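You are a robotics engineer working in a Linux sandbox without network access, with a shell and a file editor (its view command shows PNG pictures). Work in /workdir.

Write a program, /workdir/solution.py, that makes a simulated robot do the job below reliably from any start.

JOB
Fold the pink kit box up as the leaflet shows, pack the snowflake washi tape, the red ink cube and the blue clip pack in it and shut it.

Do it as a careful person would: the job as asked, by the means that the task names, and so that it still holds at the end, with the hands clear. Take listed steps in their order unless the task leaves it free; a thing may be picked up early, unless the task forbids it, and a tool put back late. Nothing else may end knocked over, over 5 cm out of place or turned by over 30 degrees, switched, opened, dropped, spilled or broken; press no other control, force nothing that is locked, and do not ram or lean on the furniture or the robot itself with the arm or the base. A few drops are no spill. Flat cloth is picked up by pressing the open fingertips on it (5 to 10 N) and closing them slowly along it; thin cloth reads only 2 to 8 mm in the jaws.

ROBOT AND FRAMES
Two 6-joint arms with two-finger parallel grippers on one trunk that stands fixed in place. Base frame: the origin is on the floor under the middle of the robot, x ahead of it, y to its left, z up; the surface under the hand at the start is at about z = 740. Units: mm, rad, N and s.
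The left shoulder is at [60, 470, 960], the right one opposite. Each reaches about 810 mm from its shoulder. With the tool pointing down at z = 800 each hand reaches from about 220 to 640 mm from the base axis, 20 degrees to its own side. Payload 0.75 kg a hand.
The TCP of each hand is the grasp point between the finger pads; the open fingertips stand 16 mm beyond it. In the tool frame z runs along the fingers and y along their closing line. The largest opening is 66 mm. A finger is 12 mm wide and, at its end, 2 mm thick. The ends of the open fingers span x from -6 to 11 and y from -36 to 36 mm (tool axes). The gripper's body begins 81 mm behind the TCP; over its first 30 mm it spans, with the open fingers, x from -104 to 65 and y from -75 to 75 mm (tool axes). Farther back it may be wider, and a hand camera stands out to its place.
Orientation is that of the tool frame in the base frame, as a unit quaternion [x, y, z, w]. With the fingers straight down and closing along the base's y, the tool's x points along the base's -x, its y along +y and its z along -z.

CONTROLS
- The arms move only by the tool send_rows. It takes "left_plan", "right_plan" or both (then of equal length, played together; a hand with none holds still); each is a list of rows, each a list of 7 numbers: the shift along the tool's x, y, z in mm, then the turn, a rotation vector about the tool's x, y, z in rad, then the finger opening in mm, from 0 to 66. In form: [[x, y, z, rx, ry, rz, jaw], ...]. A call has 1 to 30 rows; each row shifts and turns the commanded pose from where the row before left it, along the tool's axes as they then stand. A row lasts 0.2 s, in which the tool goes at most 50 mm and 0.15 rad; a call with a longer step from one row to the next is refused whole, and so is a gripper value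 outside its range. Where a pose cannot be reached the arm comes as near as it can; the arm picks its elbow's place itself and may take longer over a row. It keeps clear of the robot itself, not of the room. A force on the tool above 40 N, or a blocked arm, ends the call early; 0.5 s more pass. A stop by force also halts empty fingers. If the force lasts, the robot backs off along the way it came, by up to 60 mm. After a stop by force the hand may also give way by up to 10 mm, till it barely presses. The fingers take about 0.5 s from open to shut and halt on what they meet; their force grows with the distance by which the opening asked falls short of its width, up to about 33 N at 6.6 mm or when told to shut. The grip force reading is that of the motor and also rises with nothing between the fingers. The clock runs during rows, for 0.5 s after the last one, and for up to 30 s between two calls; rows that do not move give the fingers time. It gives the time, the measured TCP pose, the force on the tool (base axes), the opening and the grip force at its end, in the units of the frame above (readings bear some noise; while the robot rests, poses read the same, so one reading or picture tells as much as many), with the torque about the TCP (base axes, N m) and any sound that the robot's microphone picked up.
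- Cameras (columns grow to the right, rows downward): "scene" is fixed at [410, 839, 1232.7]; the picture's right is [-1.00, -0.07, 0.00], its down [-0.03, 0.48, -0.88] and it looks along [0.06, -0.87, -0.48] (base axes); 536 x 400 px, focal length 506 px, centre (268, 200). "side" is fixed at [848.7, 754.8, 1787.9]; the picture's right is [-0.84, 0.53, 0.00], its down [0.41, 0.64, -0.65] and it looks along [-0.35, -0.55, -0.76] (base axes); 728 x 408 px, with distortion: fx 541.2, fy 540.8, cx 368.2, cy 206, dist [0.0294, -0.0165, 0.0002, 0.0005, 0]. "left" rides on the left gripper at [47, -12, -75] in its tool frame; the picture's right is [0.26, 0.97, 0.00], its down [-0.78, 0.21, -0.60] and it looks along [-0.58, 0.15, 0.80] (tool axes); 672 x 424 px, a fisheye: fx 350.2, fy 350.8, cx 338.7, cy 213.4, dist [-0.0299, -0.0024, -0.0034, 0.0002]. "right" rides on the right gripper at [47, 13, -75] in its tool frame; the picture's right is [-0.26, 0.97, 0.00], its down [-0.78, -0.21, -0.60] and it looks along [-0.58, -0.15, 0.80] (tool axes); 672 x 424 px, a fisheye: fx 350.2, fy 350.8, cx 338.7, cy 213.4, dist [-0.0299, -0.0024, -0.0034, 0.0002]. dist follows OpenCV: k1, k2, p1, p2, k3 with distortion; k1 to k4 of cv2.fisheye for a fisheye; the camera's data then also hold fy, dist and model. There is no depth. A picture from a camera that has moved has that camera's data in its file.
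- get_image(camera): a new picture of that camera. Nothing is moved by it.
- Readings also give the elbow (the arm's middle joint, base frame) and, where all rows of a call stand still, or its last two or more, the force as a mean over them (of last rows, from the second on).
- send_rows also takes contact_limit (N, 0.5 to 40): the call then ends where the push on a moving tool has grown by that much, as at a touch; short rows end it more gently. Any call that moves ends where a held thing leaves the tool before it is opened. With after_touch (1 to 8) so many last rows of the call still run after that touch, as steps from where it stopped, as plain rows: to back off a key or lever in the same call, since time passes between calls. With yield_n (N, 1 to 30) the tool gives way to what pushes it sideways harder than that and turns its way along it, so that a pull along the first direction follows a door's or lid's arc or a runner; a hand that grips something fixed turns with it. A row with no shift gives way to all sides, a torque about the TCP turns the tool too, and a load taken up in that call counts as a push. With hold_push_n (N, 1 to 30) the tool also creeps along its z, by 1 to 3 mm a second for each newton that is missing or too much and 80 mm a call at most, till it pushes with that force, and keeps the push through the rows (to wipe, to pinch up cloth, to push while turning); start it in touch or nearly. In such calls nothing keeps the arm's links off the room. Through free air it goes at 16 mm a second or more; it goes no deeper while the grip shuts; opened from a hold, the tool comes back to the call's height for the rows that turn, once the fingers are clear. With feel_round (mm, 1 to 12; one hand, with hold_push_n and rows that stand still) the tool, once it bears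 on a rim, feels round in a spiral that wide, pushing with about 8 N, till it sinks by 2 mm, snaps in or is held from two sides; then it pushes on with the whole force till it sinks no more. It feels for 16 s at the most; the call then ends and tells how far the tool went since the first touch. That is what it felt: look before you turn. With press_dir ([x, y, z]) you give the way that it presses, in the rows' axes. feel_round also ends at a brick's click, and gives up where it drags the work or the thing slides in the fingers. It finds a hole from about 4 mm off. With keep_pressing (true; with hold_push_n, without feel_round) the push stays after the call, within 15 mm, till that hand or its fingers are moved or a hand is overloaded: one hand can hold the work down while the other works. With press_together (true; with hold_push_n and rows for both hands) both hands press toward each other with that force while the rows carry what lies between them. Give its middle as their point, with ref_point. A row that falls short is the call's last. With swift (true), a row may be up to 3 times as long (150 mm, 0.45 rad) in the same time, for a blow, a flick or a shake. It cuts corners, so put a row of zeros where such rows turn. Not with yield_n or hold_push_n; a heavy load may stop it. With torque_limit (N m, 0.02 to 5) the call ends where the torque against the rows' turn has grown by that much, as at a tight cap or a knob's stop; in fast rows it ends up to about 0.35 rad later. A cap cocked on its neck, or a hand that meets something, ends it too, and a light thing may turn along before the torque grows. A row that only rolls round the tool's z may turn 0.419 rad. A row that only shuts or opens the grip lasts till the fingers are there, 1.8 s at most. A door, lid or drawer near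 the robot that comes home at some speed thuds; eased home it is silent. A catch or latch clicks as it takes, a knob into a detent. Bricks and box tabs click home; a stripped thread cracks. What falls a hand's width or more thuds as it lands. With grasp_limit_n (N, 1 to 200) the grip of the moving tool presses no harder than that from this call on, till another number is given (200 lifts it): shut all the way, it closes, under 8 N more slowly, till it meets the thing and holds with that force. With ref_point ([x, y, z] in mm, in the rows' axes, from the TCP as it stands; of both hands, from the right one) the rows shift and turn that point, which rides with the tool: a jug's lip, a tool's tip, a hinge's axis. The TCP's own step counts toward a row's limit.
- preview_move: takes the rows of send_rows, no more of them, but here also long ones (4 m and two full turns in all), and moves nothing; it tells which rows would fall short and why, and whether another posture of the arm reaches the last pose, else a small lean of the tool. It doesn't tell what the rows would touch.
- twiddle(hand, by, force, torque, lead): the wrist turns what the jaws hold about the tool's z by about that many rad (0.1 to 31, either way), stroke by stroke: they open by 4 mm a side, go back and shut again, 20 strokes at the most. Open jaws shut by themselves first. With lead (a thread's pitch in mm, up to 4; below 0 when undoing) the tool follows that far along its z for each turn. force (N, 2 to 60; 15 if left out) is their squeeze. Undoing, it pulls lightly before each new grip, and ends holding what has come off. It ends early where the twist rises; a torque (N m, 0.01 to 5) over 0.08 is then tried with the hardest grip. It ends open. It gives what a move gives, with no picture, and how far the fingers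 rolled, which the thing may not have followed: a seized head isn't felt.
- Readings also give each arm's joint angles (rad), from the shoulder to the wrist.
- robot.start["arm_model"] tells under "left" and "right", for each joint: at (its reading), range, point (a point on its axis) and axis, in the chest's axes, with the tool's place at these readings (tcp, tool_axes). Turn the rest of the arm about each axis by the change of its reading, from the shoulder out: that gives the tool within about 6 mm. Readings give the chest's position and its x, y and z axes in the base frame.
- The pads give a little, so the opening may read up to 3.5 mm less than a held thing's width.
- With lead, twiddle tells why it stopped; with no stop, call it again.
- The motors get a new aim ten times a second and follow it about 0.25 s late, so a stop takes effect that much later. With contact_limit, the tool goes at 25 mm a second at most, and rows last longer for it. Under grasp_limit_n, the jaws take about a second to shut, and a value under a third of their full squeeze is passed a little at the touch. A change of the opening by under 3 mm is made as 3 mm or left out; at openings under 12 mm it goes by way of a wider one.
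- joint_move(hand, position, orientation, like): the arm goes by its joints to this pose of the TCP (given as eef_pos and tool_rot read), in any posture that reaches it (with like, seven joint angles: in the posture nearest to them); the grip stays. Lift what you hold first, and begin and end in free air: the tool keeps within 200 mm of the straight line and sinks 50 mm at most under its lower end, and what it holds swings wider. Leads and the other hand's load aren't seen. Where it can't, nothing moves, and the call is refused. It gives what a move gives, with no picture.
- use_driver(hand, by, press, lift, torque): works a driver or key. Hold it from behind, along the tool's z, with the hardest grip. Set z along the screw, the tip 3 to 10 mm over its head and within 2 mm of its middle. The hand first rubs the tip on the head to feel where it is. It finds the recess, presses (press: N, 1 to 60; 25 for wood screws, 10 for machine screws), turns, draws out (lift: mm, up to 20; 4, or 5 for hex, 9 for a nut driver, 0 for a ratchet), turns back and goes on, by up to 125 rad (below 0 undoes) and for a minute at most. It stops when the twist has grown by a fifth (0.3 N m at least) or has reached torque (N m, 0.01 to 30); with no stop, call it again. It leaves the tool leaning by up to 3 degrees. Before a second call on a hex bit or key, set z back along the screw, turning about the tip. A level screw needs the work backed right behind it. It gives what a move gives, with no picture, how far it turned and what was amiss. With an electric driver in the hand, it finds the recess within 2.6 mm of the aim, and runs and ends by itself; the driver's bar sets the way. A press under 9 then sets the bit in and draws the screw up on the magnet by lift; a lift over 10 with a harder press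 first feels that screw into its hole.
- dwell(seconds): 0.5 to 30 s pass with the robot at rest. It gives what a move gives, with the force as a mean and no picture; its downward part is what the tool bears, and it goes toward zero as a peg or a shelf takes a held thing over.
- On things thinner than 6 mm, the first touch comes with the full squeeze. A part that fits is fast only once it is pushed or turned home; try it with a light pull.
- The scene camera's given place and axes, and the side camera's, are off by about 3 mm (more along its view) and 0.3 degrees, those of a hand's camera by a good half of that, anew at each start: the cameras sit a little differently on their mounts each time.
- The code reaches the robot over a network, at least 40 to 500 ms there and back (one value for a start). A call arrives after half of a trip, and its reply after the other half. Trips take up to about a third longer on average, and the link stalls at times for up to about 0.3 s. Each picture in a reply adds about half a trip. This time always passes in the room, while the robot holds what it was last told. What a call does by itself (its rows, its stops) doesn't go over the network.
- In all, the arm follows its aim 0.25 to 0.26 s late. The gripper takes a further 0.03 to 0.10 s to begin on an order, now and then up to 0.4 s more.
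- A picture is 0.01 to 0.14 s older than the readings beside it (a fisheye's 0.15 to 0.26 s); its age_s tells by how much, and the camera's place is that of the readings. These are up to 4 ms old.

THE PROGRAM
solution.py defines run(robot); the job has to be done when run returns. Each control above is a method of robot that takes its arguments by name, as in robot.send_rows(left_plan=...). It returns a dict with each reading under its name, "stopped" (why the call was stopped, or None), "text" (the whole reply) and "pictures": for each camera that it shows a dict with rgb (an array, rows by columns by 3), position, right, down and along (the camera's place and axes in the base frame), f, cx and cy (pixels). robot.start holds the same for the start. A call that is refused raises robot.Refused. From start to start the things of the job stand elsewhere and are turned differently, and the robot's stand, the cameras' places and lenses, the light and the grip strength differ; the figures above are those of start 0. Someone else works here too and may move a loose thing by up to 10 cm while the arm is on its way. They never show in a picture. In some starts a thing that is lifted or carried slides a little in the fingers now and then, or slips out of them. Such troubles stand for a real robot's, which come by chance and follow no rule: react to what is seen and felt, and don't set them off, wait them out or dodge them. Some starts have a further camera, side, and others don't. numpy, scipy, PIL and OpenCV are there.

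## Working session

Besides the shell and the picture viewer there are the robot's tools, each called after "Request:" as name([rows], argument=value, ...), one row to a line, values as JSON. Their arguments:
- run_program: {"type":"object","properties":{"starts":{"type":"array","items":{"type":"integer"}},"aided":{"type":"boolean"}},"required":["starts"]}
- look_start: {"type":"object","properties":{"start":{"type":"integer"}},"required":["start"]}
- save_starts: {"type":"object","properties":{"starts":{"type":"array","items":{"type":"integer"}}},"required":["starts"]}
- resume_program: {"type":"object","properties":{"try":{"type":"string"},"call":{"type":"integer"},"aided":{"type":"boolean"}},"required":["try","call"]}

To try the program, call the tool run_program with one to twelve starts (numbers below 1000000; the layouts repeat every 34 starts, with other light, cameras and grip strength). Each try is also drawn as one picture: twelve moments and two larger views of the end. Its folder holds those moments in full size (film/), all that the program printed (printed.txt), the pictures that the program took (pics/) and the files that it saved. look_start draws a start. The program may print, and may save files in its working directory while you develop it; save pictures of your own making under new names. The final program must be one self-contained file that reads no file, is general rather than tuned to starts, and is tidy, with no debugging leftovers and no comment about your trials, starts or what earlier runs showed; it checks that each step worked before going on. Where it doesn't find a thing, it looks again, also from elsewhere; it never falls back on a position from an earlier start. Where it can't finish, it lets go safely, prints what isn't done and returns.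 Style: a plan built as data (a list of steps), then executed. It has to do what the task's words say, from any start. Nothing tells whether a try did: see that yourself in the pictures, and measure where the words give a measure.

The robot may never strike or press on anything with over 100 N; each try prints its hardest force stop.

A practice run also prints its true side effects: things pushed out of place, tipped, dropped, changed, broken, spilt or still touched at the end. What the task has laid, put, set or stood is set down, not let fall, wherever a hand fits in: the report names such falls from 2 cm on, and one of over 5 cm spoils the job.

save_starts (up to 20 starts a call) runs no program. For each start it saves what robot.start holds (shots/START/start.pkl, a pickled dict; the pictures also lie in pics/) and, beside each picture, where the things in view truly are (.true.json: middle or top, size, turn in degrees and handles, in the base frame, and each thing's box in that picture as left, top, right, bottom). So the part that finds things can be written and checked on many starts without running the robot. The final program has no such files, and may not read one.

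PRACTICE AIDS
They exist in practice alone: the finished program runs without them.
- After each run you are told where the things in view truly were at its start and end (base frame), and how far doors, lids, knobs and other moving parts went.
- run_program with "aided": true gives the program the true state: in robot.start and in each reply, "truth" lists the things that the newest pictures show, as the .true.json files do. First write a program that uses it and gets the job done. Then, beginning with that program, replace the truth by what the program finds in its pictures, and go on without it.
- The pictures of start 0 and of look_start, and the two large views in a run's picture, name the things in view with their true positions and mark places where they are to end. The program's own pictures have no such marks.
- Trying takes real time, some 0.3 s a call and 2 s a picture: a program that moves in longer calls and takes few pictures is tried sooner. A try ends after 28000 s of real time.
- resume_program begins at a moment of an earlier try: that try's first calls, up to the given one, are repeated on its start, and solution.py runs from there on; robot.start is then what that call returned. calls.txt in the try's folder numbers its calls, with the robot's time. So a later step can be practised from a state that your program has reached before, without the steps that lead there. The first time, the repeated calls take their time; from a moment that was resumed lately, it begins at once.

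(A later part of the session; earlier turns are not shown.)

```bash
cd /workdir; sed -n 1,360p src/f_*.py
```

```text
# ---------------------------------------------------------------- Ways about a crease

@dataclass
class Crease:
    """Places and hand poses about a crease. Angles count from the flat panel, as the fold's do; with back, the
    panel stays put and the rest of the box turns about it."""
    name: str
    back: bool = False
    flip: int = 1
    pitch: float = 76.0
    gap: float = 40.0
    tilt: float = 0.0

    def placed(self, frames):
        parent, hinge, outward, _ = PANELS[self.name]
        R, t = frames[parent]
        self.out, self.up = R @ [*outward, 0] * (-1 if self.back else 1), R[:, 2]
        self.origin, axis = t + R @ [*hinge, 0], np.cross(self.out, self.up)
        self.axis = axis if axis[2] > 0 else -axis
        return self

    def ray(self, angle):
        return self.out * cos(angle) + self.up * sin(angle)

    def point(self, radius, angle, outside=CARD / 2):
        return self.origin + radius * self.ray(angle) + outside * self.ray(angle - 90)

    def finger(self, point, push=np.zeros(3), pitch=None, gap=None):
        """The open hand astride the crease, with its outer fingertip at a point and its fingers at a pitch."""
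        pitch, gap = self.pitch if pitch is None else pitch, self.gap if gap is None else gap
        lever = gap / 2 * self.ray(pitch - 90)
        R = tool_axes(-self.ray(pitch), self.flip * self.ray(pitch - 90)) @ ry(np.radians(self.tilt))
        return Way(point - lever + 5 * abs(sin(self.tilt)) * self.ray(pitch), R, gap, push, lever)

    def beside(self, length):
        return self.finger(self.point(length + 8, 0), -2 * UP)

    def against(self, length, force):
        return [self.finger(self.point(length, 0), -2 * UP - share * force * self.out) for share in (0.2, 1)]

    def lifting(self, length, force, last):
        """The fingertip pushes on the edge of a flat panel and takes it up by friction."""
        arcs = np.cumsum(np.minimum(np.arange(1, 99), 5.0))
        angles = np.degrees(arcs / length)
        return [self.finger(self.point(length, a), 120 / length * self.ray(a + 90) - force * self.ray(a))
                for a in angles[angles < last]]

    def sweeping(self, length, force, first, last):
        """The finger carries the edge of a raised panel up on its pad, then pushes the panel over with its tip."""
        ways, start = [], min(13.0, length * sin(first))
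        low, high = np.degrees(np.arcsin(np.array([start, 33]) / length))
        angles = np.r_[np.arange(low, high, np.degrees(1.8 / length)), np.arange(high, last - 1, np.degrees(3.5 / length + 0.03)), last]
        for a in angles[angles > first - 2]:
            point = self.point(length, a) - np.interp(a, (25, 55), (start, 13)) * self.ray(max(a, self.pitch))
            push = np.interp(a, (0, 90), (50, 150)) / length * self.ray(a + 90) - np.interp(a, (35, 60), (force, 0)) * self.ray(a)
            ways.append(self.finger(point, push))
        return ways

    def pinching(self, radius, angle, height, jaw=0.0):
        """The fingers come down along a rising crease and hold its panel by the faces."""
        R = tool_axes(-self.axis * cos(self.tilt) - self.ray(angle) * sin(self.tilt), self.flip * self.ray(angle + 90))
        return Way(self.point(radius, angle, 0) + height * self.axis, R, jaw)

    def tipping(self, along, angle, jaw=0.0):
        """The fingers hold an ear that stands by the crease, with the tray tipped over the crease by an angle."""
        point = self.point(2.0, angle, -19) + along * np.cross(self.out, self.up)
        R = tool_axes(-self.ray(angle + 90), self.flip * self.ray(angle)) @ ry(np.radians(self.tilt))
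        return Way(point, R, jaw, -min(7.0, angle / 3) * UP)

    def inner_wall(self, wall, top, over, radius, outside=0.0):
        """A point of the inner wall, for folds of the front wall, of its top, and of top and inner wall together."""
        return (self.point(47.1, wall, 0) + 6.7 * self.ray(wall + top) + radius * self.ray(wall + over)
                + outside * self.ray(wall + over - 90))

    def creasing(self, wall, over, jaw=0.0):
        """The fingers hold the inner wall and the wall top by their faces."""
        return replace(self.finger(self.inner_wall(wall, over, over, -4.7), pitch=wall + over, gap=0), jaw=jaw)

    def rolling(self, wall, over):
        """The inner fingertip takes the inner wall up and over the front wall, which the outer fingertip backs."""
        folds = [*np.linspace((wall - 8, over - 8), (90, 90), 18), *np.linspace((90, 93), (90, 153), 21)]
        ways = []
        for wall, over in folds:
            point = self.inner_wall(wall, min(over, 90), over, np.interp(over, (115, 150), (35, 39)), CARD / 2)
            pitch = np.interp(over, (90, 115, 153), (50, 62, 94))
            gap = 56 if over <= 90 else (CARD / 2 - (point - self.origin) @ self.out) / sin(pitch)
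            push = -np.interp(over, (55, 90, 125, 150), (0, 9, 9, 3)) * self.up
            ways.append(self.finger(point + gap * self.ray(pitch - 90), push, pitch, gap))
        return [replace(way, lever=np.zeros(3)) for way in ways]

    def clicking(self, pitch, jaw=0.0):
        """The fingers squeeze the front wall and the inner wall together low down."""
        return replace(self.finger(self.point(9.5, 90, -3.4), -2 * self.up, pitch, 0), jaw=jaw)

    def on_lid(self, wall, lid, radius, outside=CARD / 2):
        return self.point(46.9, wall, 0) + radius * self.ray(wall + lid) + outside * self.ray(wall + lid - 90)

    def shutting(self, wall, lid, radius=48.0, pitch=48.0):
        """The upper fingertip pushes the lid over, and the lower one comes to back the wall."""
        point, gap = self.on_lid(wall, lid, radius), 56.0
        pitch = max(pitch, np.degrees(np.arcsin((CARD / 2 - (point - self.origin) @ self.out) / gap)) if lid > 44 else 0)
        way = self.finger(point + gap * self.ray(pitch - 90), 110 / radius * self.ray(wall + lid + 90), pitch, gap)
        return replace(way, lever=-way.lever)

    def swinging(self, wall, lid, last):
        """From behind the leaning lid till the back wall stands and the lid is folded to an angle."""
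        first = [np.interp(wall + lid, (52, 75), values) for values in ((118, 42), (12, 30))]
        keys = np.array([(wall - 9, lid, *first), (80, max(lid, 10) + 6, 42, 33), (91, 44, 42, 36), (91, last, 48, 48)])
        return [self.shutting(*key) for a, b in zip(keys, keys[1:]) for key in np.linspace(a, b, 7)[:-1]] + [self.shutting(*keys[-1])]

    def from_front(self, point, push=np.zeros(3), pitch=22.0):
        """Shut fingers that reach in from the box's front, with their lower edges level."""
        R = tool_axes(self.ray(-pitch), np.cross(self.up, self.out))
        return Way(point, R, 0.0, push)

    def on_flap(self, lid, flap, radius):
        over = 90 + lid + flap
        return self.from_front(self.on_lid(90, lid, 122.8, 0) + radius * self.ray(over) + 3 * self.ray(over - 90), 3 * self.ray(over + 90))


LOCKED = {"front wall": 89.5, "wall top": 86, "inner wall": 93.5, "left side": 89, "right side": 89,
          "left front ear": 90, "right front ear": 90}
SHUT = {"back wall": 88, "lid": 92, "lid flap": 86}
SPRUNG = [{"back wall": 50, "lid": lid, "lid flap": 52} for lid in (32, 50)] + [{"back wall": 86, "lid": 72, "lid flap": 60}]
WINGS = ("left lid wing", "right lid wing")

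# Where to press on a flat panel to tow the blank, and how little the blank then swings round (a radius of gyration).
TOW_SPOTS = {"base": (0, 0, 600), "inner wall": (0, -142, 280), "lid": (0, 175, 400),
             "left front ear": (-100, -90, 135), "right front ear": (100, -90, 135),
             "left lid wing": (-92, 188, 150), "right lid wing": (92, 188, 150)}


def resting(folded):
    """The angle to which a crease springs back from a fold."""
    return 0.68 * (folded - 21)


def towed(place, spot, shifts):
    """The blank's places along the way when it is towed at a spot by each of some shifts."""
    point, arm = complex(*spot[:2]), complex(spot[0], spot[1] - 40)
    start, yaw = complex(*place[:2]) + point * np.exp(1j * place[2]), np.full(len(shifts), place[2])
    places = []
    for share in np.linspace(0.1, 1, 10):
        yaw = yaw + (np.conj(arm * np.exp(1j * yaw)) * shifts / 10).imag / (abs(arm) ** 2 + spot[2] ** 2)
        centre = start + share * shifts - point * np.exp(1j * yaw)
        places.append(np.c_[centre.real, centre.imag, yaw])
    return np.array(places)


# ---------------------------------------------------------------- Skills

class Folder(Body):
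    """What the hands can do with the box."""

    def __init__(self, robot):
        super().__init__(robot)
        self.farthest, self.wing_folds = None, {}

    def at(self, x, y, z):
        return np.array([*self.belief.place[:2], TABLE]) + self.along(x, y, z)

    def along(self, x, y, z):
        return rz(self.belief.place[2]) @ [x, y, z]

    def card(self, but=()):
        """Points of all that stands up from the table, leaving out some panels or goods."""
        goods = [np.linspace(top, np.roll(top, 1, 0), 3, endpoint=False).reshape(-1, 3)
                 for name, place in self.things.items() if name in GOODS and name not in but
                 for top in [THINGS[name].outline(place, self.floor_under(place) + THINGS[name].size[2])]]
        return np.concatenate([raised_card(self.belief.frames(), but)] + goods)

    def in_box_frame(self, points):
        return (np.asarray(points)[..., :2] - self.belief.place[:2]) @ rz(self.belief.place[2])[:2, :2]

    def floor_under(self, place):
        if (abs(self.in_box_frame(place)) < PANELS["base"][3][1]).all():
            return TABLE + CARD
        return TABLE + THINGS[BOARD].size[2] * (BOARD in self.things and THINGS[BOARD].margin(self.things[BOARD], place) > 0)

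    def swept(self, *folds):
        """Points of raised card in each of some states of folding."""
        return np.concatenate([raised_card(panel_frames(self.belief.place, {**self.belief.angles, **fold})) for fold in folds])

    def go(self, hand, way):
        """Takes a hand through free air, by a detour if the straight way has no room."""
        arm, card, others = self.arms[hand], self.card(), [self.arms[OTHER[hand]].aim]
        start, parked = arm.aim, replace(PARKED[hand], jaw=way.jaw)
        if start is way:
            return
        routes = [[way]] + [climb(hand, start, z) + by + climb(hand, way, z)[::-1] + [way]
                            for by in ([], [parked]) for z in (90, 150, 230, 290)]
        best = (-np.inf, [])
        for route in routes:
            steps = [step for a, b in zip([start] + route, route) for step in swing(hand, a, b, b is way)]
            low = min(step.p[2] for step in steps) - min(start.p[2], way.p[2], TABLE + 45) + 5
            best = max(best, (min(passage(hand, [start] + steps, card, others), low, 3), steps), key=lambda pair: pair[0])
            if best[0] >= 3:
                break
        if best[0] < 0: print('   go: tight', best[0])
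        self.play({hand: best[1]}, free=True)

    def touch_down(self, hand, way):
        steps = self.arms[hand].landing(way)
        self.go(hand, steps[0].moved(25 * UP))
        self.move(hand, steps[0], speed=60, free=True)
        self.move(hand, *steps[1:], speed=20)

    def press_down(self, hand, way):
        """Sets the fingertips on a surface, follows it if it lies higher or lower than was thought, and tells by how much."""
        arm = self.arms[hand]
        self.touch_down(hand, way)
        for _ in range(3):
            miss = (arm.pose[0] - arm.aim.p)[2]
            if abs(miss) > 2.5:
                self.move(hand, replace(arm.aim, p=arm.aim.p + miss * UP), speed=30)
        if abs(arm.aim.p[2] - way.p[2]) > 16:
            raise Trouble("the fingertips did not land where they should")
        return arm.aim.p[2] - way.p[2]

    def park(self):
        for hand in sorted(HANDS, key=lambda hand: -self.arms[hand].aim.p[2]):
            self.go(hand, PARKED[hand])

    def rise(self, hand, height=60):
        way = self.arms[hand].aim
        self.move(hand, way.moved(0), way.moved(8 * UP), way.moved(height * UP - 3 * UP), way.moved(height * UP), free=True)

    def together(self, hand, *ways, speed=120, **options):
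        """Moves a hand while the other, which holds the card down, bears against most of its push."""
        steps, hold = self.arms[hand].line(ways, speed), self.arms[OTHER[hand]].aim
        bearing = [replace(hold, push=hold.push * UP - 0.65 * step.push * [1, 1, 0]) for step in steps]
        self.play({hand: steps, OTHER[hand]: bearing}, **options)

    def best_hold(self, hand, spots, force, card, others):
        """The place and attitude in which a hand can hold the card down with most room, and that room."""
        ways = [(touching(spot, R, -force * UP), lean) for spot in spots for lean, R in attitudes((0, 15, 30, 42))]
        return max(((room(hand, [way], card, others) - lean / 20, way) for way, lean in ways), key=lambda pair: pair[0])

    def tray_hold(self, reach=-47.0, force=14.0):
        """The right hand's fingers lie on top of the front wall, which leaves the lid all its room."""
        way = Crease("back wall").placed(self.belief.frames()).from_front(self.at(0, -59, 50.5), -force * UP)
        depth = reach + 59
        lever = way.R @ [5 + 0.37 * depth, 0, -depth]
        return replace(way, p=way.p - lever, lever=lever, jaw=20)

    def view_from(self, hand, target, attitude):
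        return Way(target + attitude @ [70.0, 0, -140], attitude)

    def near_part(self, hand):
        """A point of the box that a hand can well look at."""
        points = card_points(self.belief.frames())
        nearest = points[np.linalg.norm(points - SHOULDER[hand] - [400, 0, 0], axis=1).argmin()]
        return nearest + 60 * unit(self.at(0, 30, 0) - nearest)

    def calibrate(self, hand):
        """Looks at the box in three attitudes that differ, which shows the offsets of the arm's joints."""
        target, seen = self.near_part(hand), 0
        self.go(OTHER[hand], PARKED[OTHER[hand]])
        toward = np.degrees(np.arctan2(*(SHOULDER[hand] - target)[1::-1]))
        for side, lean, roll in ((0, 10, 0), (70, 25, 70), (-70, 25, -70)):
            ways = [self.view_from(hand, target, leaning(toward + side * k, lean + more, toward + 180 + roll * j))
                    .moved(back * np.array([cos(toward), sin(toward), 0.3]))
                    for back in (0, 70, 140, 210) for more in (0, 15) for k in (1, 0.5) for j in (1, 0.5)]
            way = next((way for way in ways if room(hand, [way], self.card(), [self.arms[OTHER[hand]].aim]) > 3), None)
            if way:
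                self.go(hand, way)
                seen += self.look(hand)
        if seen < 2:
            raise Trouble(f"the {hand} hand's camera does not show the box")

    def plan_drag(self, hand, start, end, force, riding=()):
        """The room that a hand has to slide something, with the goods that ride on it, and its poses on the way."""
        card, fixed = self.card(), self.card(riding if riding else HINGES)
        paths = [(lean, [touching(p, R, -force * UP) for p in np.linspace(start, end, 4)])
                 for lean, R in attitudes((0, 15, 30, 42))]
        return max(((min(room(hand, path[:1], card), room(hand, path, fixed)) - lean / 4, path) for lean, path in paths),
                   key=lambda pair: pair[0])

    def drag(self, hand, path):
        """Presses shut fingertips on something flat and slides it along the table."""
        self.go(OTHER[hand], PARKED[OTHER[hand]])
        height, way = self.press_down(hand, path[0]), unit(path[-1].p - path[0].p)
        first, last = self.arms[hand].aim, replace(path[-1], p=path[-1].p + 6 * way + height * UP)
        pull = first.push + 0.5 * np.linalg.norm(first.push) * way
        self.move(hand, replace(first, push=pull), replace(last, push=pull), last, speed=60)
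        self.rise(hand)

    def survey(self, hand, target, guesses=({},)):
        """Looks at a part of the box with a hand's camera, from the roomiest side."""
        card, others, now = self.card(), [self.arms[OTHER[hand]].aim], self.arms[hand].aim
        ways = [(self.view_from(hand, target, R), lean) for lean, R in attitudes((0, 20, 40), 45)]
        score = lambda way, lean: min(room(hand, [way], card, others), 12) - lean / 10 - np.linalg.norm(rotvec(now.R.T @ way.R))
        self.go(hand, max(ways, key=lambda pair: score(*pair))[0])
        return self.look(hand, guesses)

    def plan_tow(self, goal):
        """The hand and the path that bring the box nearest to a goal, and where it will then be."""
        place, frames, plans = self.belief.place, self.belief.frames(), []
        points = cv2.convexHull(card_points(frames)[:, :2].astype(np.float32))[:, 0]
        outline = (points[:, 0] + 1j * points[:, 1] - complex(*place[:2])) * np.exp(-1j * place[2])
        far = lambda y: np.maximum(FAR_EDGE, self.farthest[0] + 8 - 0.15 * abs(y - self.farthest[1]))
        near = np.clip(self.farthest[0] - 490, 130, STAND_EDGE)
        trespass = lambda p: np.max([p.real - far(p.imag), near - p.real, BOARD_LINE + 8 - p.imag], 0)
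        allowed = max(0, trespass(points[:, 0] + 1j * points[:, 1]).max())
        grid = np.linspace(-1, 1, 41) * abs(np.linspace(-1, 1, 41)) * 260
        shifts = (grid[:, None] + 1j * grid).ravel()
        for name, spot in TOW_SPOTS.items():
            start = frames[name][0] @ [*spot[:2], CARD / 2] + frames[name][1]
            if frames[name][0][2, 2] < cos(6) or start[2] > TABLE + 9 or start[0] < TABLE_EDGE:
                continue
            places = towed(place, spot, shifts)
            swept = (places[..., 0] + 1j * places[..., 1])[1::4, :, None] + np.exp(1j * places[1::4, :, 2:]) * outline
            miss = np.hypot(np.linalg.norm(places[-1, :, :2] - goal[:2], axis=1), 500 * wrap(places[-1, :, 2] - goal[2]))
            beyond = np.maximum(trespass(swept) - allowed, 0).max((0, 2))
            ends = start + np.c_[shifts.real, shifts.imag, 0 * miss]
            for hand in HANDS:
                reach = np.maximum(*(np.linalg.norm((p - SHOULDER[hand])[..., :2], axis=-1) for p in (start, ends)))
                cost = miss + 20 * beyond + 20 * np.maximum(reach - 660, 0) + reach / 50
                cost += 20 * np.maximum(TABLE_EDGE + 10 - ends[:, 0], 0)
                i = cost.argmin()
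                plans.append((cost[i], hand, start, ends[i], places[-1, i]))
        for _, hand, start, end, place in sorted(plans, key=lambda plan: plan[0]):
            spare, path = self.plan_drag(hand, start, end, 12)
            if spare > -6:
                return hand, path, place
        raise Trouble("there is no room to slide the box")

    def tow(self, goal):
        hand, path, place = self.plan_tow(goal)
        self.drag(hand, path)
        self.belief.expect_place(place, 8 + np.linalg.norm(path[-1].p - path[0].p) / 10)
        self.look(self.fixed_cameras[0])
        return hand, 0.5 * path[-1].p + 0.5 * self.at(0, 0, 0)

    def carry_tray(self, goal):
        """Takes the locked tray by its front wall and slides it toward a place."""
        def path(flip, tilt, pitch, goal):
            creases = [Crease("front wall", flip=flip, tilt=tilt).placed(panel_frames(place, self.belief.angles))
                       for place in np.linspace(self.belief.place, goal, 4)]
            return [replace(c.clicking(pitch), p=c.point(30, 90, -3.4), push=np.zeros(3)) for c in creases]
        goal = self.belief.place + (goal - self.belief.place - [0, 0, 2 * np.pi * np.round((goal - self.belief.place)[2] / 2 / np.pi)])
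        card, plans = self.card(["front wall", "left side", "right side"]), []
        for share in (1, 0.5):
            end = self.belief.place + share * (goal - self.belief.place)
            paths = [(abs(tilt) / 8 + abs(pitch - 90) / 4, path(flip, tilt, pitch, end))
                     for flip in (1, -1) for tilt in (-30, -15, 0, 15, 30) for pitch in (90, 78)]
            plans += [(min(room(hand, ways[:1], card), room(hand, ways, card[:0])) - cost + 20 * share - 20, hand, ways, end)
                      for hand in HANDS for cost, ways in paths]
        spare, hand, ways, end = max(plans, key=lambda plan: plan[0])
        if spare < -18:
            raise Trouble("there is no room to take the tray")
        self.go(OTHER[hand], PARKED[OTHER[hand]])
        self.go(hand, ways[0].moved(60 * UP, jaw=40))
        self.move(hand, ways[0].moved(0, jaw=40), speed=60, free=True)
        self.move(hand, *ways[:1] * 3)
        self.check_pinch(hand)
        self.move(hand, *[way.moved(3 * UP) for way in ways], ways[-1], speed=60)
        self.move(hand, *[ways[-1].moved(0, jaw=40)] * 2, ways[-1].moved(60 * UP, jaw=40), free=True)
        self.belief.expect_place(end, 10)
        return hand, self.at(0, 0, 30)
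```

```bash
cd /workdir; sed -n 361,710p src/f_*.py
```

```text
    def off_station(self, station):
        """How far the box is from a station, in mm, with its turn counted in."""
        miss = self.belief.place - station
        return max(np.hypot(*miss[:2]), 160 * abs(wrap(miss[2])))

    def bring_box(self, station):
        """Slides the box to a place."""
        for _ in range(14):
            if self.off_station(station) < 13:
                return
            locked = self.belief.angles["inner wall"] > 70
            if not self.survey(*(self.carry_tray if locked else self.tow)(station)):
                self.find_box()
        raise Trouble("the box would not slide to its place")

    def find_box(self, guesses=({},)):
        """Looks for the box all over the table with the arms out of the way, then from near by."""
        self.park()
        views, old = [self.picture(camera) for camera in self.fixed_cameras], self.belief.place
        turns = np.arange(-40, 45, 5) if self.belief.angles["back wall"] > 20 else np.arange(-180, 180, 5)
        self.belief.expect_place(search_box(views, self.belief.angles, old[:2], old[2] + np.radians(turns)), 12)
        for view in views:
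            self.belief.update(view)
        for hand in sorted(HANDS, key=lambda hand: np.linalg.norm(self.at(0, 0, 0) - SHOULDER[hand])):
            for target in (self.at(0, 0, 20), self.near_part(hand)):
                if self.survey(hand, target, guesses):
                    return
            self.go(hand, PARKED[hand])
        raise Trouble("the box is not to be seen")

    def check_pinch(self, hand):
        if self.arms[hand].opening < 0.9:
            raise Trouble("the fingers do not hold the card")

    def plan_pair(self, crease, ways, spots, card, swept=np.zeros((0, 3)), tilts=(-38, -22, 0, 22, 38)):
        """The room, the hand and its attitude for work at a crease, and how the other hand holds the card down."""
        frames, plans = self.belief.frames(), []
        creases = [replace(crease, flip=flip, tilt=tilt).placed(frames) for flip in (1, -1) for tilt in tilts]
        options = [(room(hand, ways(c), card) - abs(c.tilt) / 8, hand, c) for hand in (HANDS if spots else ["left"]) for c in creases]
        for spare, hand, c in sorted(options, key=lambda option: -option[0])[:4]:
            if not spots:
                plans.append((room(hand, ways(c), card, [self.tray_hold()]) - abs(c.tilt) / 8, hand, c, self.tray_hold()))
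            elif spare > -10:
                rest, hold = self.best_hold(OTHER[hand], [self.at(x, y, CARD) for x, y in spots], 20, np.vstack([card, swept]), ways(c))
                plans.append((min(spare, rest), hand, c, hold))
        spare, hand, crease, hold = max(plans, key=lambda plan: plan[0], default=(-99, None, None, None))
        print('   plan', round(spare), hand, crease and (crease.name, crease.flip, crease.tilt))
        if spare < -8:
            raise Trouble("there is no room for both hands")
        return hand, crease, hold

    def take_up(self, hand, ready, hold):
        """Brings the hands to work: one waits and looks while the other holds the card down."""
        spot = self.in_box_frame(hold.p)
        self.go(OTHER[hand], PARKED[OTHER[hand]])
        self.go(hand, ready)
        self.confirm_box(hand)
        self.press_down(OTHER[hand], replace(hold, p=self.at(*spot, hold.p[2] - TABLE)))
        self.belief.loosen_place(1.5)
        self.look(hand)

    def confirm_box(self, hand):
        """Makes sure that the box lies where it was thought to, looking from elsewhere too if need be."""
        before, way = self.belief.place, self.arms[hand].aim
        self.belief.loosen_place(3)
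        if not self.look(hand):
            seen = self.survey(hand, self.at(0, 0, 20))
            self.go(hand, way)
            if not seen:
                raise Trouble("the box is not where it was")
        if self.off_station(before) > 15:
            raise Trouble("the box has moved")

    def let_up(self, hand):
        way = self.arms[hand].aim
        self.move(hand, way.moved(0), way.moved(12 * UP), speed=20)
        self.move(hand, way.moved(-70 * way.R[:, 2]), free=True)

    def find_edge(self, hand, crease, length, reach, force):
        """Sets a fingertip on the table beside a panel and slides it against the edge."""
        arm = self.arms[hand]
        self.touch_down(hand, crease.placed(self.belief.frames()).beside(length))
        crease.origin += UP * np.clip((arm.pose[0] - arm.aim.p)[2], -3, 5)
        self.together(hand, *crease.against(reach, force), speed=20)

    def lift_edge(self, crease, length, force, last, spots):
        """Takes up a flat edge by friction and lays it down again, which starts a fold."""
        frames = self.belief.frames()
        points = card_points(frames) - crease.placed(frames).origin
        swept = points[points @ crease.out > 20] @ turn(np.cross(crease.out, UP) * np.radians(last)).T + crease.origin
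        ways = lambda c: [c.beside(length), c.beside(length).moved(90 * UP)] + c.lifting(length, 0, last)[::-7]
        hand, crease, hold = self.plan_pair(crease, ways, spots, self.card(), swept)
        self.take_up(hand, crease.beside(length).moved(90 * UP), hold)
        arm = self.arms[hand]
        self.find_edge(hand, crease, length, length, force)
        crease.origin += crease.out * np.clip((arm.pose[0] - arm.aim.p) @ crease.out, -6, 6)
        lift = crease.lifting(length, force, last)
        self.together(hand, *lift)
        self.together(hand, *lift[:len(lift) // 3:-2])
        self.together(hand, arm.aim.moved(10 * crease.out), arm.aim.moved(10 * crease.out + 40 * UP))
        self.let_up(OTHER[hand])
        self.go(hand, crease.beside(length).moved(90 * UP))
        self.belief.expect_place(self.belief.place, 4)
        self.belief.expect_fold(crease.name, 15, 10)
        self.look(hand, [{crease.name: a} for a in (3, 20)])

    def start_side(self, side):
        """Starts a side's fold: it is held flat while the rest of the blank is tilted up by its far edge."""
        opposite = self.belief.angles[f"{OTHER[side]} side"]
        length, force = 153 + (47.3 * cos(min(opposite, 16)) if opposite < 45 else 1), 3.5 if 4 < opposite < 45 else 7
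        self.lift_edge(Crease(f"{side} side", back=True), length, force, 40, [(-96.5 * MIRROR[OTHER[side]], 0)])

    def start_front_wall(self):
        """Starts the front wall's fold: the tray is held by an ear and tipped over the wall, which lies on the table."""
        frames, card = self.belief.frames(), self.card(["left side", "right side"])
        ways = lambda c, along: [c.tipping(along, 0, WIDE).moved(100 * UP)] + [c.tipping(along, a) for a in np.linspace(0, 46, 10)]
        options = [(Crease("front wall", True, flip, tilt=tilt).placed(frames), along)
                   for flip in (1, -1) for tilt in (-12, 0, 12) for along in (-45, 45)]
        spare, crease, along = max(((room("right", ways(c, along), card) - abs(c.tilt) / 4, c, along) for c, along in options),
                                   key=lambda plan: plan[0])
        print('   plan', round(spare), crease.flip, crease.tilt, along)
        self.go("left", PARKED["left"])
        self.go("right", ways(crease, along)[0])
        self.confirm_box("right")
        ready, *tips = ways(crease.placed(self.belief.frames()), along)
        self.move("right", tips[0].moved(45 * UP, jaw=34), tips[0].moved(0, jaw=34), speed=60, free=True)
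        self.move("right", *tips[:1] * 4)
        self.check_pinch("right")
        self.move("right", *tips, speed=40)
        self.wait(4)
        self.move("right", *tips[::-1], speed=50)
        self.move("right", *[tips[0].moved(0, jaw=26)] * 2, tips[0].moved(45 * UP, jaw=26), ready, free=True)
        self.belief.expect_place(self.belief.place, 6)
        self.belief.expect_fold("front wall", 15, 10)
        self.survey("right", self.at(0, -90, 10), [{"front wall": a} for a in (3, 20)])

    def fold_up(self, name, length, last, spots):
        """Sweeps a panel that stands off the table over to an angle and holds it there till the crease has set."""
        ways = lambda c: [c.beside(length), c.beside(length).moved(90 * UP)] + c.sweeping(length, 0, 40, last)[::-5]
        hand, crease, hold = self.plan_pair(Crease(name), ways, spots, self.card([name]),
                                            self.swept({name: last}, {name: 0.8 * last}))
        self.take_up(hand, crease.beside(length).moved((length + 43) * UP), hold)
        angle = self.belief.angles[name]
        crease.placed(self.belief.frames())
        if angle < 30:
            self.find_edge(hand, crease, length, length * cos(min(angle, 16)), 7 * 47 / length)
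            sweep = crease.sweeping(length, 7 * 47 / length, angle, last)
        else:
            sweep = crease.sweeping(length, 0, angle - 10, last)
            self.move(hand, sweep[0].moved(8 * crease.out + 40 * UP), sweep[0].moved(8 * crease.out))
        self.together(hand, *sweep)
        self.wait(6)
        self.together(hand, *[way.moved(0) for way in crease.sweeping(length, 0, last / 2, last)[::-3]])
        way = self.arms[hand].aim
        self.together(hand, way.moved(8 * crease.out), way.moved(8 * crease.out + 50 * UP),
                      crease.beside(length).moved((length + 43) * UP))
        self.belief.expect_fold(name, 0.6 * last, 15)
        self.look(hand, [{name: a} for a in (5, 25, 50, 80, 105)])
        self.let_up(OTHER[hand])

    def turn_round(self, name, radius, height, last, spots, tilts, upright=None):
        """Pinches a panel along its crease and turns it, while the other hand holds the box down."""
        first, true = self.belief.angles[name], lambda c: replace(c).placed(self.belief.frames())
        held = lambda c: replace(c).placed(panel_frames(self.belief.place, {**self.belief.angles, **(upright or {})}))
        turning = lambda c, first, last, n: [held(c).pinching(radius, a, height) for a in np.linspace(first, last, n)]
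        off = lambda way, distance, jaw: way.moved(-distance * way.R[:, 2], jaw=jaw)
        astride = lambda c: true(c).pinching(radius, first, height, 32)
        ways = lambda c: [off(astride(replace(c, tilt=c.tilt / 2)), 75, WIDE), off(astride(c), 30, 32)] + turning(c, first, last, 7)
        hand, crease, hold = self.plan_pair(Crease(name), ways, spots, self.card([PANELS[name][0]]), self.card(), tilts)
        self.take_up(hand, ways(crease)[0], hold)
        turns = turning(crease, first, last, 20)
        self.move(hand, off(astride(crease), 30, 32), astride(crease), speed=60, free=True)
        self.move(hand, turns[0].moved(0, jaw=12), turns[0], turns[0], turns[0])
        self.check_pinch(hand)
        self.move(hand, *turns)
        self.wait(5)
        self.check_pinch(hand)
        self.move(hand, *turning(crease, last, 0.6 * last, 9))
        way = self.arms[hand].aim
        self.move(hand, off(way, 0, 26), off(way, 0, 26), off(way, 40, 26), off(way, 75, WIDE), free=True)
        self.let_up(OTHER[hand])
        self.belief.expect_fold(name, resting(last), 3)
        return hand

    def fold_ear(self, name):
        side, end = PANELS[name][0], np.sign(PANELS[name][1][1])
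        self.turn_round(name, 42, 2, 146, [(0, -end * y) for y in (45, 90, 135)], (-12, 0, 12), {side: 90})
        self.belief.expect_fold(side, self.belief.angles[side], 3)

    def fold_wing(self, name):
        """Folds a wing so far that it springs back to square, and farther each time that it has not."""
        last = self.wing_folds.get(name)
        last = self.wing_folds[name] = min(170, last + (91 - self.belief.angles[name]) / 0.68) if last else 156
        hand = self.turn_round(name, 32, 33, last, (), (30, 36))
        self.belief.expect_fold(name, resting(last), 6)
        for fold in ("back wall", "lid", "lid flap"):
            self.belief.expect_fold(fold, self.belief.angles[fold], 4)
        self.belief.loosen_place(2)
        self.look(hand)
        self.go(hand, PARKED[hand])
        R, t = self.belief.frames()[name]
        self.survey(OTHER[hand], t + R @ [*PANELS[name][1], 0])

    def fold_flap(self, last):
        """Pinches the flap and bends it while the lid is drawn back."""
        def pinch(c, back, fold, jaw=0.0):
            angles = self.belief.angles
            c = replace(c).placed(panel_frames(self.belief.place, {**angles, **{n: angles[n] - back for n in ("back wall", "lid")}}))
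            return replace(c.finger(c.point(17, fold, 0), pitch=fold, gap=0), jaw=jaw)
        off = lambda way, jaw: way.moved(-70 * way.R[:, 2], jaw=jaw)
        start = lambda: (0, self.belief.angles["lid flap"])
        back = (self.belief.angles["back wall"] + self.belief.angles["lid"] - 36) / 2
        bending = lambda c: [pinch(c, *folds) for folds in np.linspace(start(), (back, last), 8)]
        ways = lambda c: [off(bending(c)[0], WIDE)] + bending(c)
        hand, crease, hold = self.plan_pair(Crease("lid flap"), ways, (), self.card(["lid flap", "lid"]), self.card())
        self.take_up(hand, ways(crease)[0], hold)
        self.move(hand, pinch(crease, *start(), 36), speed=80, free=True)
        self.move(hand, *bending(crease)[:1] * 3)
        self.check_pinch(hand)
        self.move(hand, *bending(crease), speed=60)
        self.wait(5)
        eased = pinch(crease, back, 0.56 * last)
        raised = replace(pinch(crease, 2, 0.56 * last, 40), R=eased.R)
        self.move(hand, pinch(crease, back, 0.8 * last), eased, eased.moved(0, jaw=40), eased.moved(0, jaw=40), raised, speed=60)
        self.move(hand, off(raised, WIDE), free=True)
        self.let_up(OTHER[hand])
        for name in ("back wall", "lid"):
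            self.belief.expect_fold(name, self.belief.angles[name] - 3, 4)
        self.belief.expect_fold("lid flap", 0.56 * last, 6)
        self.go(hand, PARKED[hand])
        self.survey(OTHER[hand], self.at(0, 80, 90))

    def crease_wall_top(self):
        """Pinches the inner wall and bends it on the front wall, which gives way outward meanwhile."""
        wall = self.belief.angles["front wall"]
        ways = lambda c: [c.creasing(*folds) for folds in np.linspace((wall, 0), (12, 98), 8)]
        near = lambda c: c.creasing(wall, 0, WIDE).moved(80 * c.ray(wall))
        hand, crease, hold = self.plan_pair(Crease("front wall"), lambda c: [near(c)] + ways(c), [(0, 92), (0, 135)], self.card(["front wall"]))
        self.take_up(hand, near(crease), hold)
        wall = self.belief.angles["front wall"]
        self.move(hand, crease.placed(self.belief.frames()).creasing(wall, 0, 36), speed=80, free=True)
        self.move(hand, *[crease.creasing(wall, 0)] * 3)
        self.check_pinch(hand)
        self.move(hand, *ways(crease), speed=50)
        self.wait(5)
        self.move(hand, crease.creasing(25, 80), crease.creasing(32, 55), speed=50)
        self.move(hand, *[crease.creasing(32, 55, 36)] * 2, crease.creasing(32, 55, WIDE).moved(80 * UP))
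        for name, angle in (("front wall", 35), ("wall top", 48), ("inner wall", 4)):
            self.belief.expect_fold(name, angle, 8)
        self.let_up(OTHER[hand])
        self.survey(hand, self.at(0, -80, 30))

    def roll_over(self):
        """Rolls the inner wall over the front wall and the ears, and pinches it till its tabs click."""
        angles = self.belief.angles
        ways = lambda c: c.rolling(angles["front wall"], angles["wall top"] + angles["inner wall"])
        hand, crease, hold = self.plan_pair(Crease("front wall"), lambda c: ways(c)[::-4], [(0, 92)],
                                            self.card(["front wall", "left front ear", "right front ear"]))
        self.take_up(hand, ways(crease)[0].moved(20 * crease.out + 40 * UP), hold)
        roll = ways(crease.placed(self.belief.frames()))
        self.move(hand, roll[0].moved(10 * crease.out), roll[0].moved(0), free=True)
        self.move(hand, *roll[:18])
        for i in range(18, 39, 7):
            self.move(hand, *roll[i:i + 7])
        for _ in range(3):
            self.move(hand, *[crease.clicking(pitch) for pitch in (91, 88, 85, 82, 80)])
            self.move(hand, *[crease.clicking(pitch) for pitch in (84, 88, 92, 94, 90)])
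            locked = 6 < self.arms[hand].opening < 11
            if locked:
                break
        self.move(hand, *[crease.clicking(90, 30)] * 2, crease.clicking(90, 30).moved(80 * UP), free=True)
        self.let_up(OTHER[hand])
        if not locked:
            raise Trouble("the inner wall's tabs did not go home")
        for name, angle in LOCKED.items():
            self.belief.expect_fold(name, angle, 0.5)
        self.survey(hand, self.at(0, -40, 30))

    def swing_lid(self, last):
        """Holds the tray, stands the back wall up and pushes the lid over to an angle."""
        ways = lambda c: c.swinging(self.belief.angles["back wall"], self.belief.angles["lid"], last)
        ready = lambda c: ways(c)[0].moved(-50 * ways(c)[0].R[:, 2] + 30 * UP)
        hand, crease, hold = self.plan_pair(Crease("back wall"), lambda c: [ready(c)] + ways(c)[::3] + [c.shutting(91, 88).moved(5 * UP)], (), self.card(["back wall"]), tilts=(0,))
        self.take_up(hand, ready(crease), hold)
        swing = ways(crease.placed(self.belief.frames()))
        self.move(hand, swing[0].moved(0), free=True)
        for part in (swing[:7], swing[7:13], swing[13:]):
            self.together(hand, *part, speed=60)
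        return crease, swing

    def lid_blocked(self):
        arm = self.arms["left"]
        return np.linalg.norm(arm.force) > 10 and (arm.pose[0] - arm.aim.p) @ self.along(0, 1, 1) > 6

    def leave_lid(self, crease, swing):
        """Lets the lid spring back on the left hand's finger, and takes the hand away."""
        self.move("left", *[way.moved(0) for way in swing[:1:-1]], swing[2].moved(50 * crease.out + 30 * UP))

    def stand_back_wall(self):
        """Sets the back wall's crease fully and starts the lid's, so that the lid comes to rest nearly upright."""
        crease, swing = self.swing_lid(58)
        self.wait(6)
        self.leave_lid(crease, swing)
        self.let_up("right")
        self.belief.expect_fold("back wall", 48, 4)
        self.belief.expect_fold("lid", 28, 6)
        self.survey("right", self.at(0, 80, 70))

    def tuck_flap(self, crease, angle):
        """Pushes the flap in to an angle while the lid comes down, and tells whether it has passed the front wall."""
        self.move("left", crease.shutting(91, 64), speed=30)
        tuck = [crease.on_flap(64, a, 29) for a in np.linspace(42, angle, 8)]
        self.move("right", tuck[0].moved(-25 * crease.out + 10 * UP), tuck[0].moved(0), free=True)
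        self.move("right", *tuck, speed=30)
        for lids in np.arange(66, 78).reshape(3, 4):
            flaps, radii = np.interp(lids, (71, 77), (angle, angle - 9)), np.interp(lids, (65, 77), (29, 17))
            self.play({"left": [crease.shutting(91, lid) for lid in lids], "right": list(map(crease.on_flap, lids, flaps, radii))})
        way = self.arms["right"].aim
        self.move("right", way.moved(-30 * crease.out + 5 * UP), way.moved(-30 * crease.out + 40 * UP))
        self.move("left", *[crease.shutting(91, lid) for lid in (80, 84)], speed=30)
        return not self.lid_blocked()

    def shut_lid(self):
        """Swings the lid down, tucks its flap in behind the front wall, presses it home and looks that it stays."""
        crease, swing = self.swing_lid(56)
        if self.lid_blocked():
            self.leave_lid(crease, swing)
            self.belief.expect_fold(min(WINGS, key=self.belief.angles.get), 82, 0.3)
            raise Trouble("a wing does not go into the box")
        self.let_up("right")
        if not any(self.tuck_flap(crease, angle) for angle in (115, 122)):
            self.leave_lid(crease, swing)
            raise Trouble("the flap does not go into the box")
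        self.move("left", crease.shutting(91, 88), speed=30)
        press = self.tray_hold(-35, 4).moved(UP, push=-4 * UP)
        self.move("right", press.moved(35 * UP), press.moved(5 * UP))
        self.move("right", press, press, press, speed=20)
        self.let_up("left")
        self.let_up("right")
        for name, angle in SPRUNG[1].items():
            self.belief.expect_fold(name, angle, 12)
        self.wait(5)
        self.find_box([SHUT] + SPRUNG)
```

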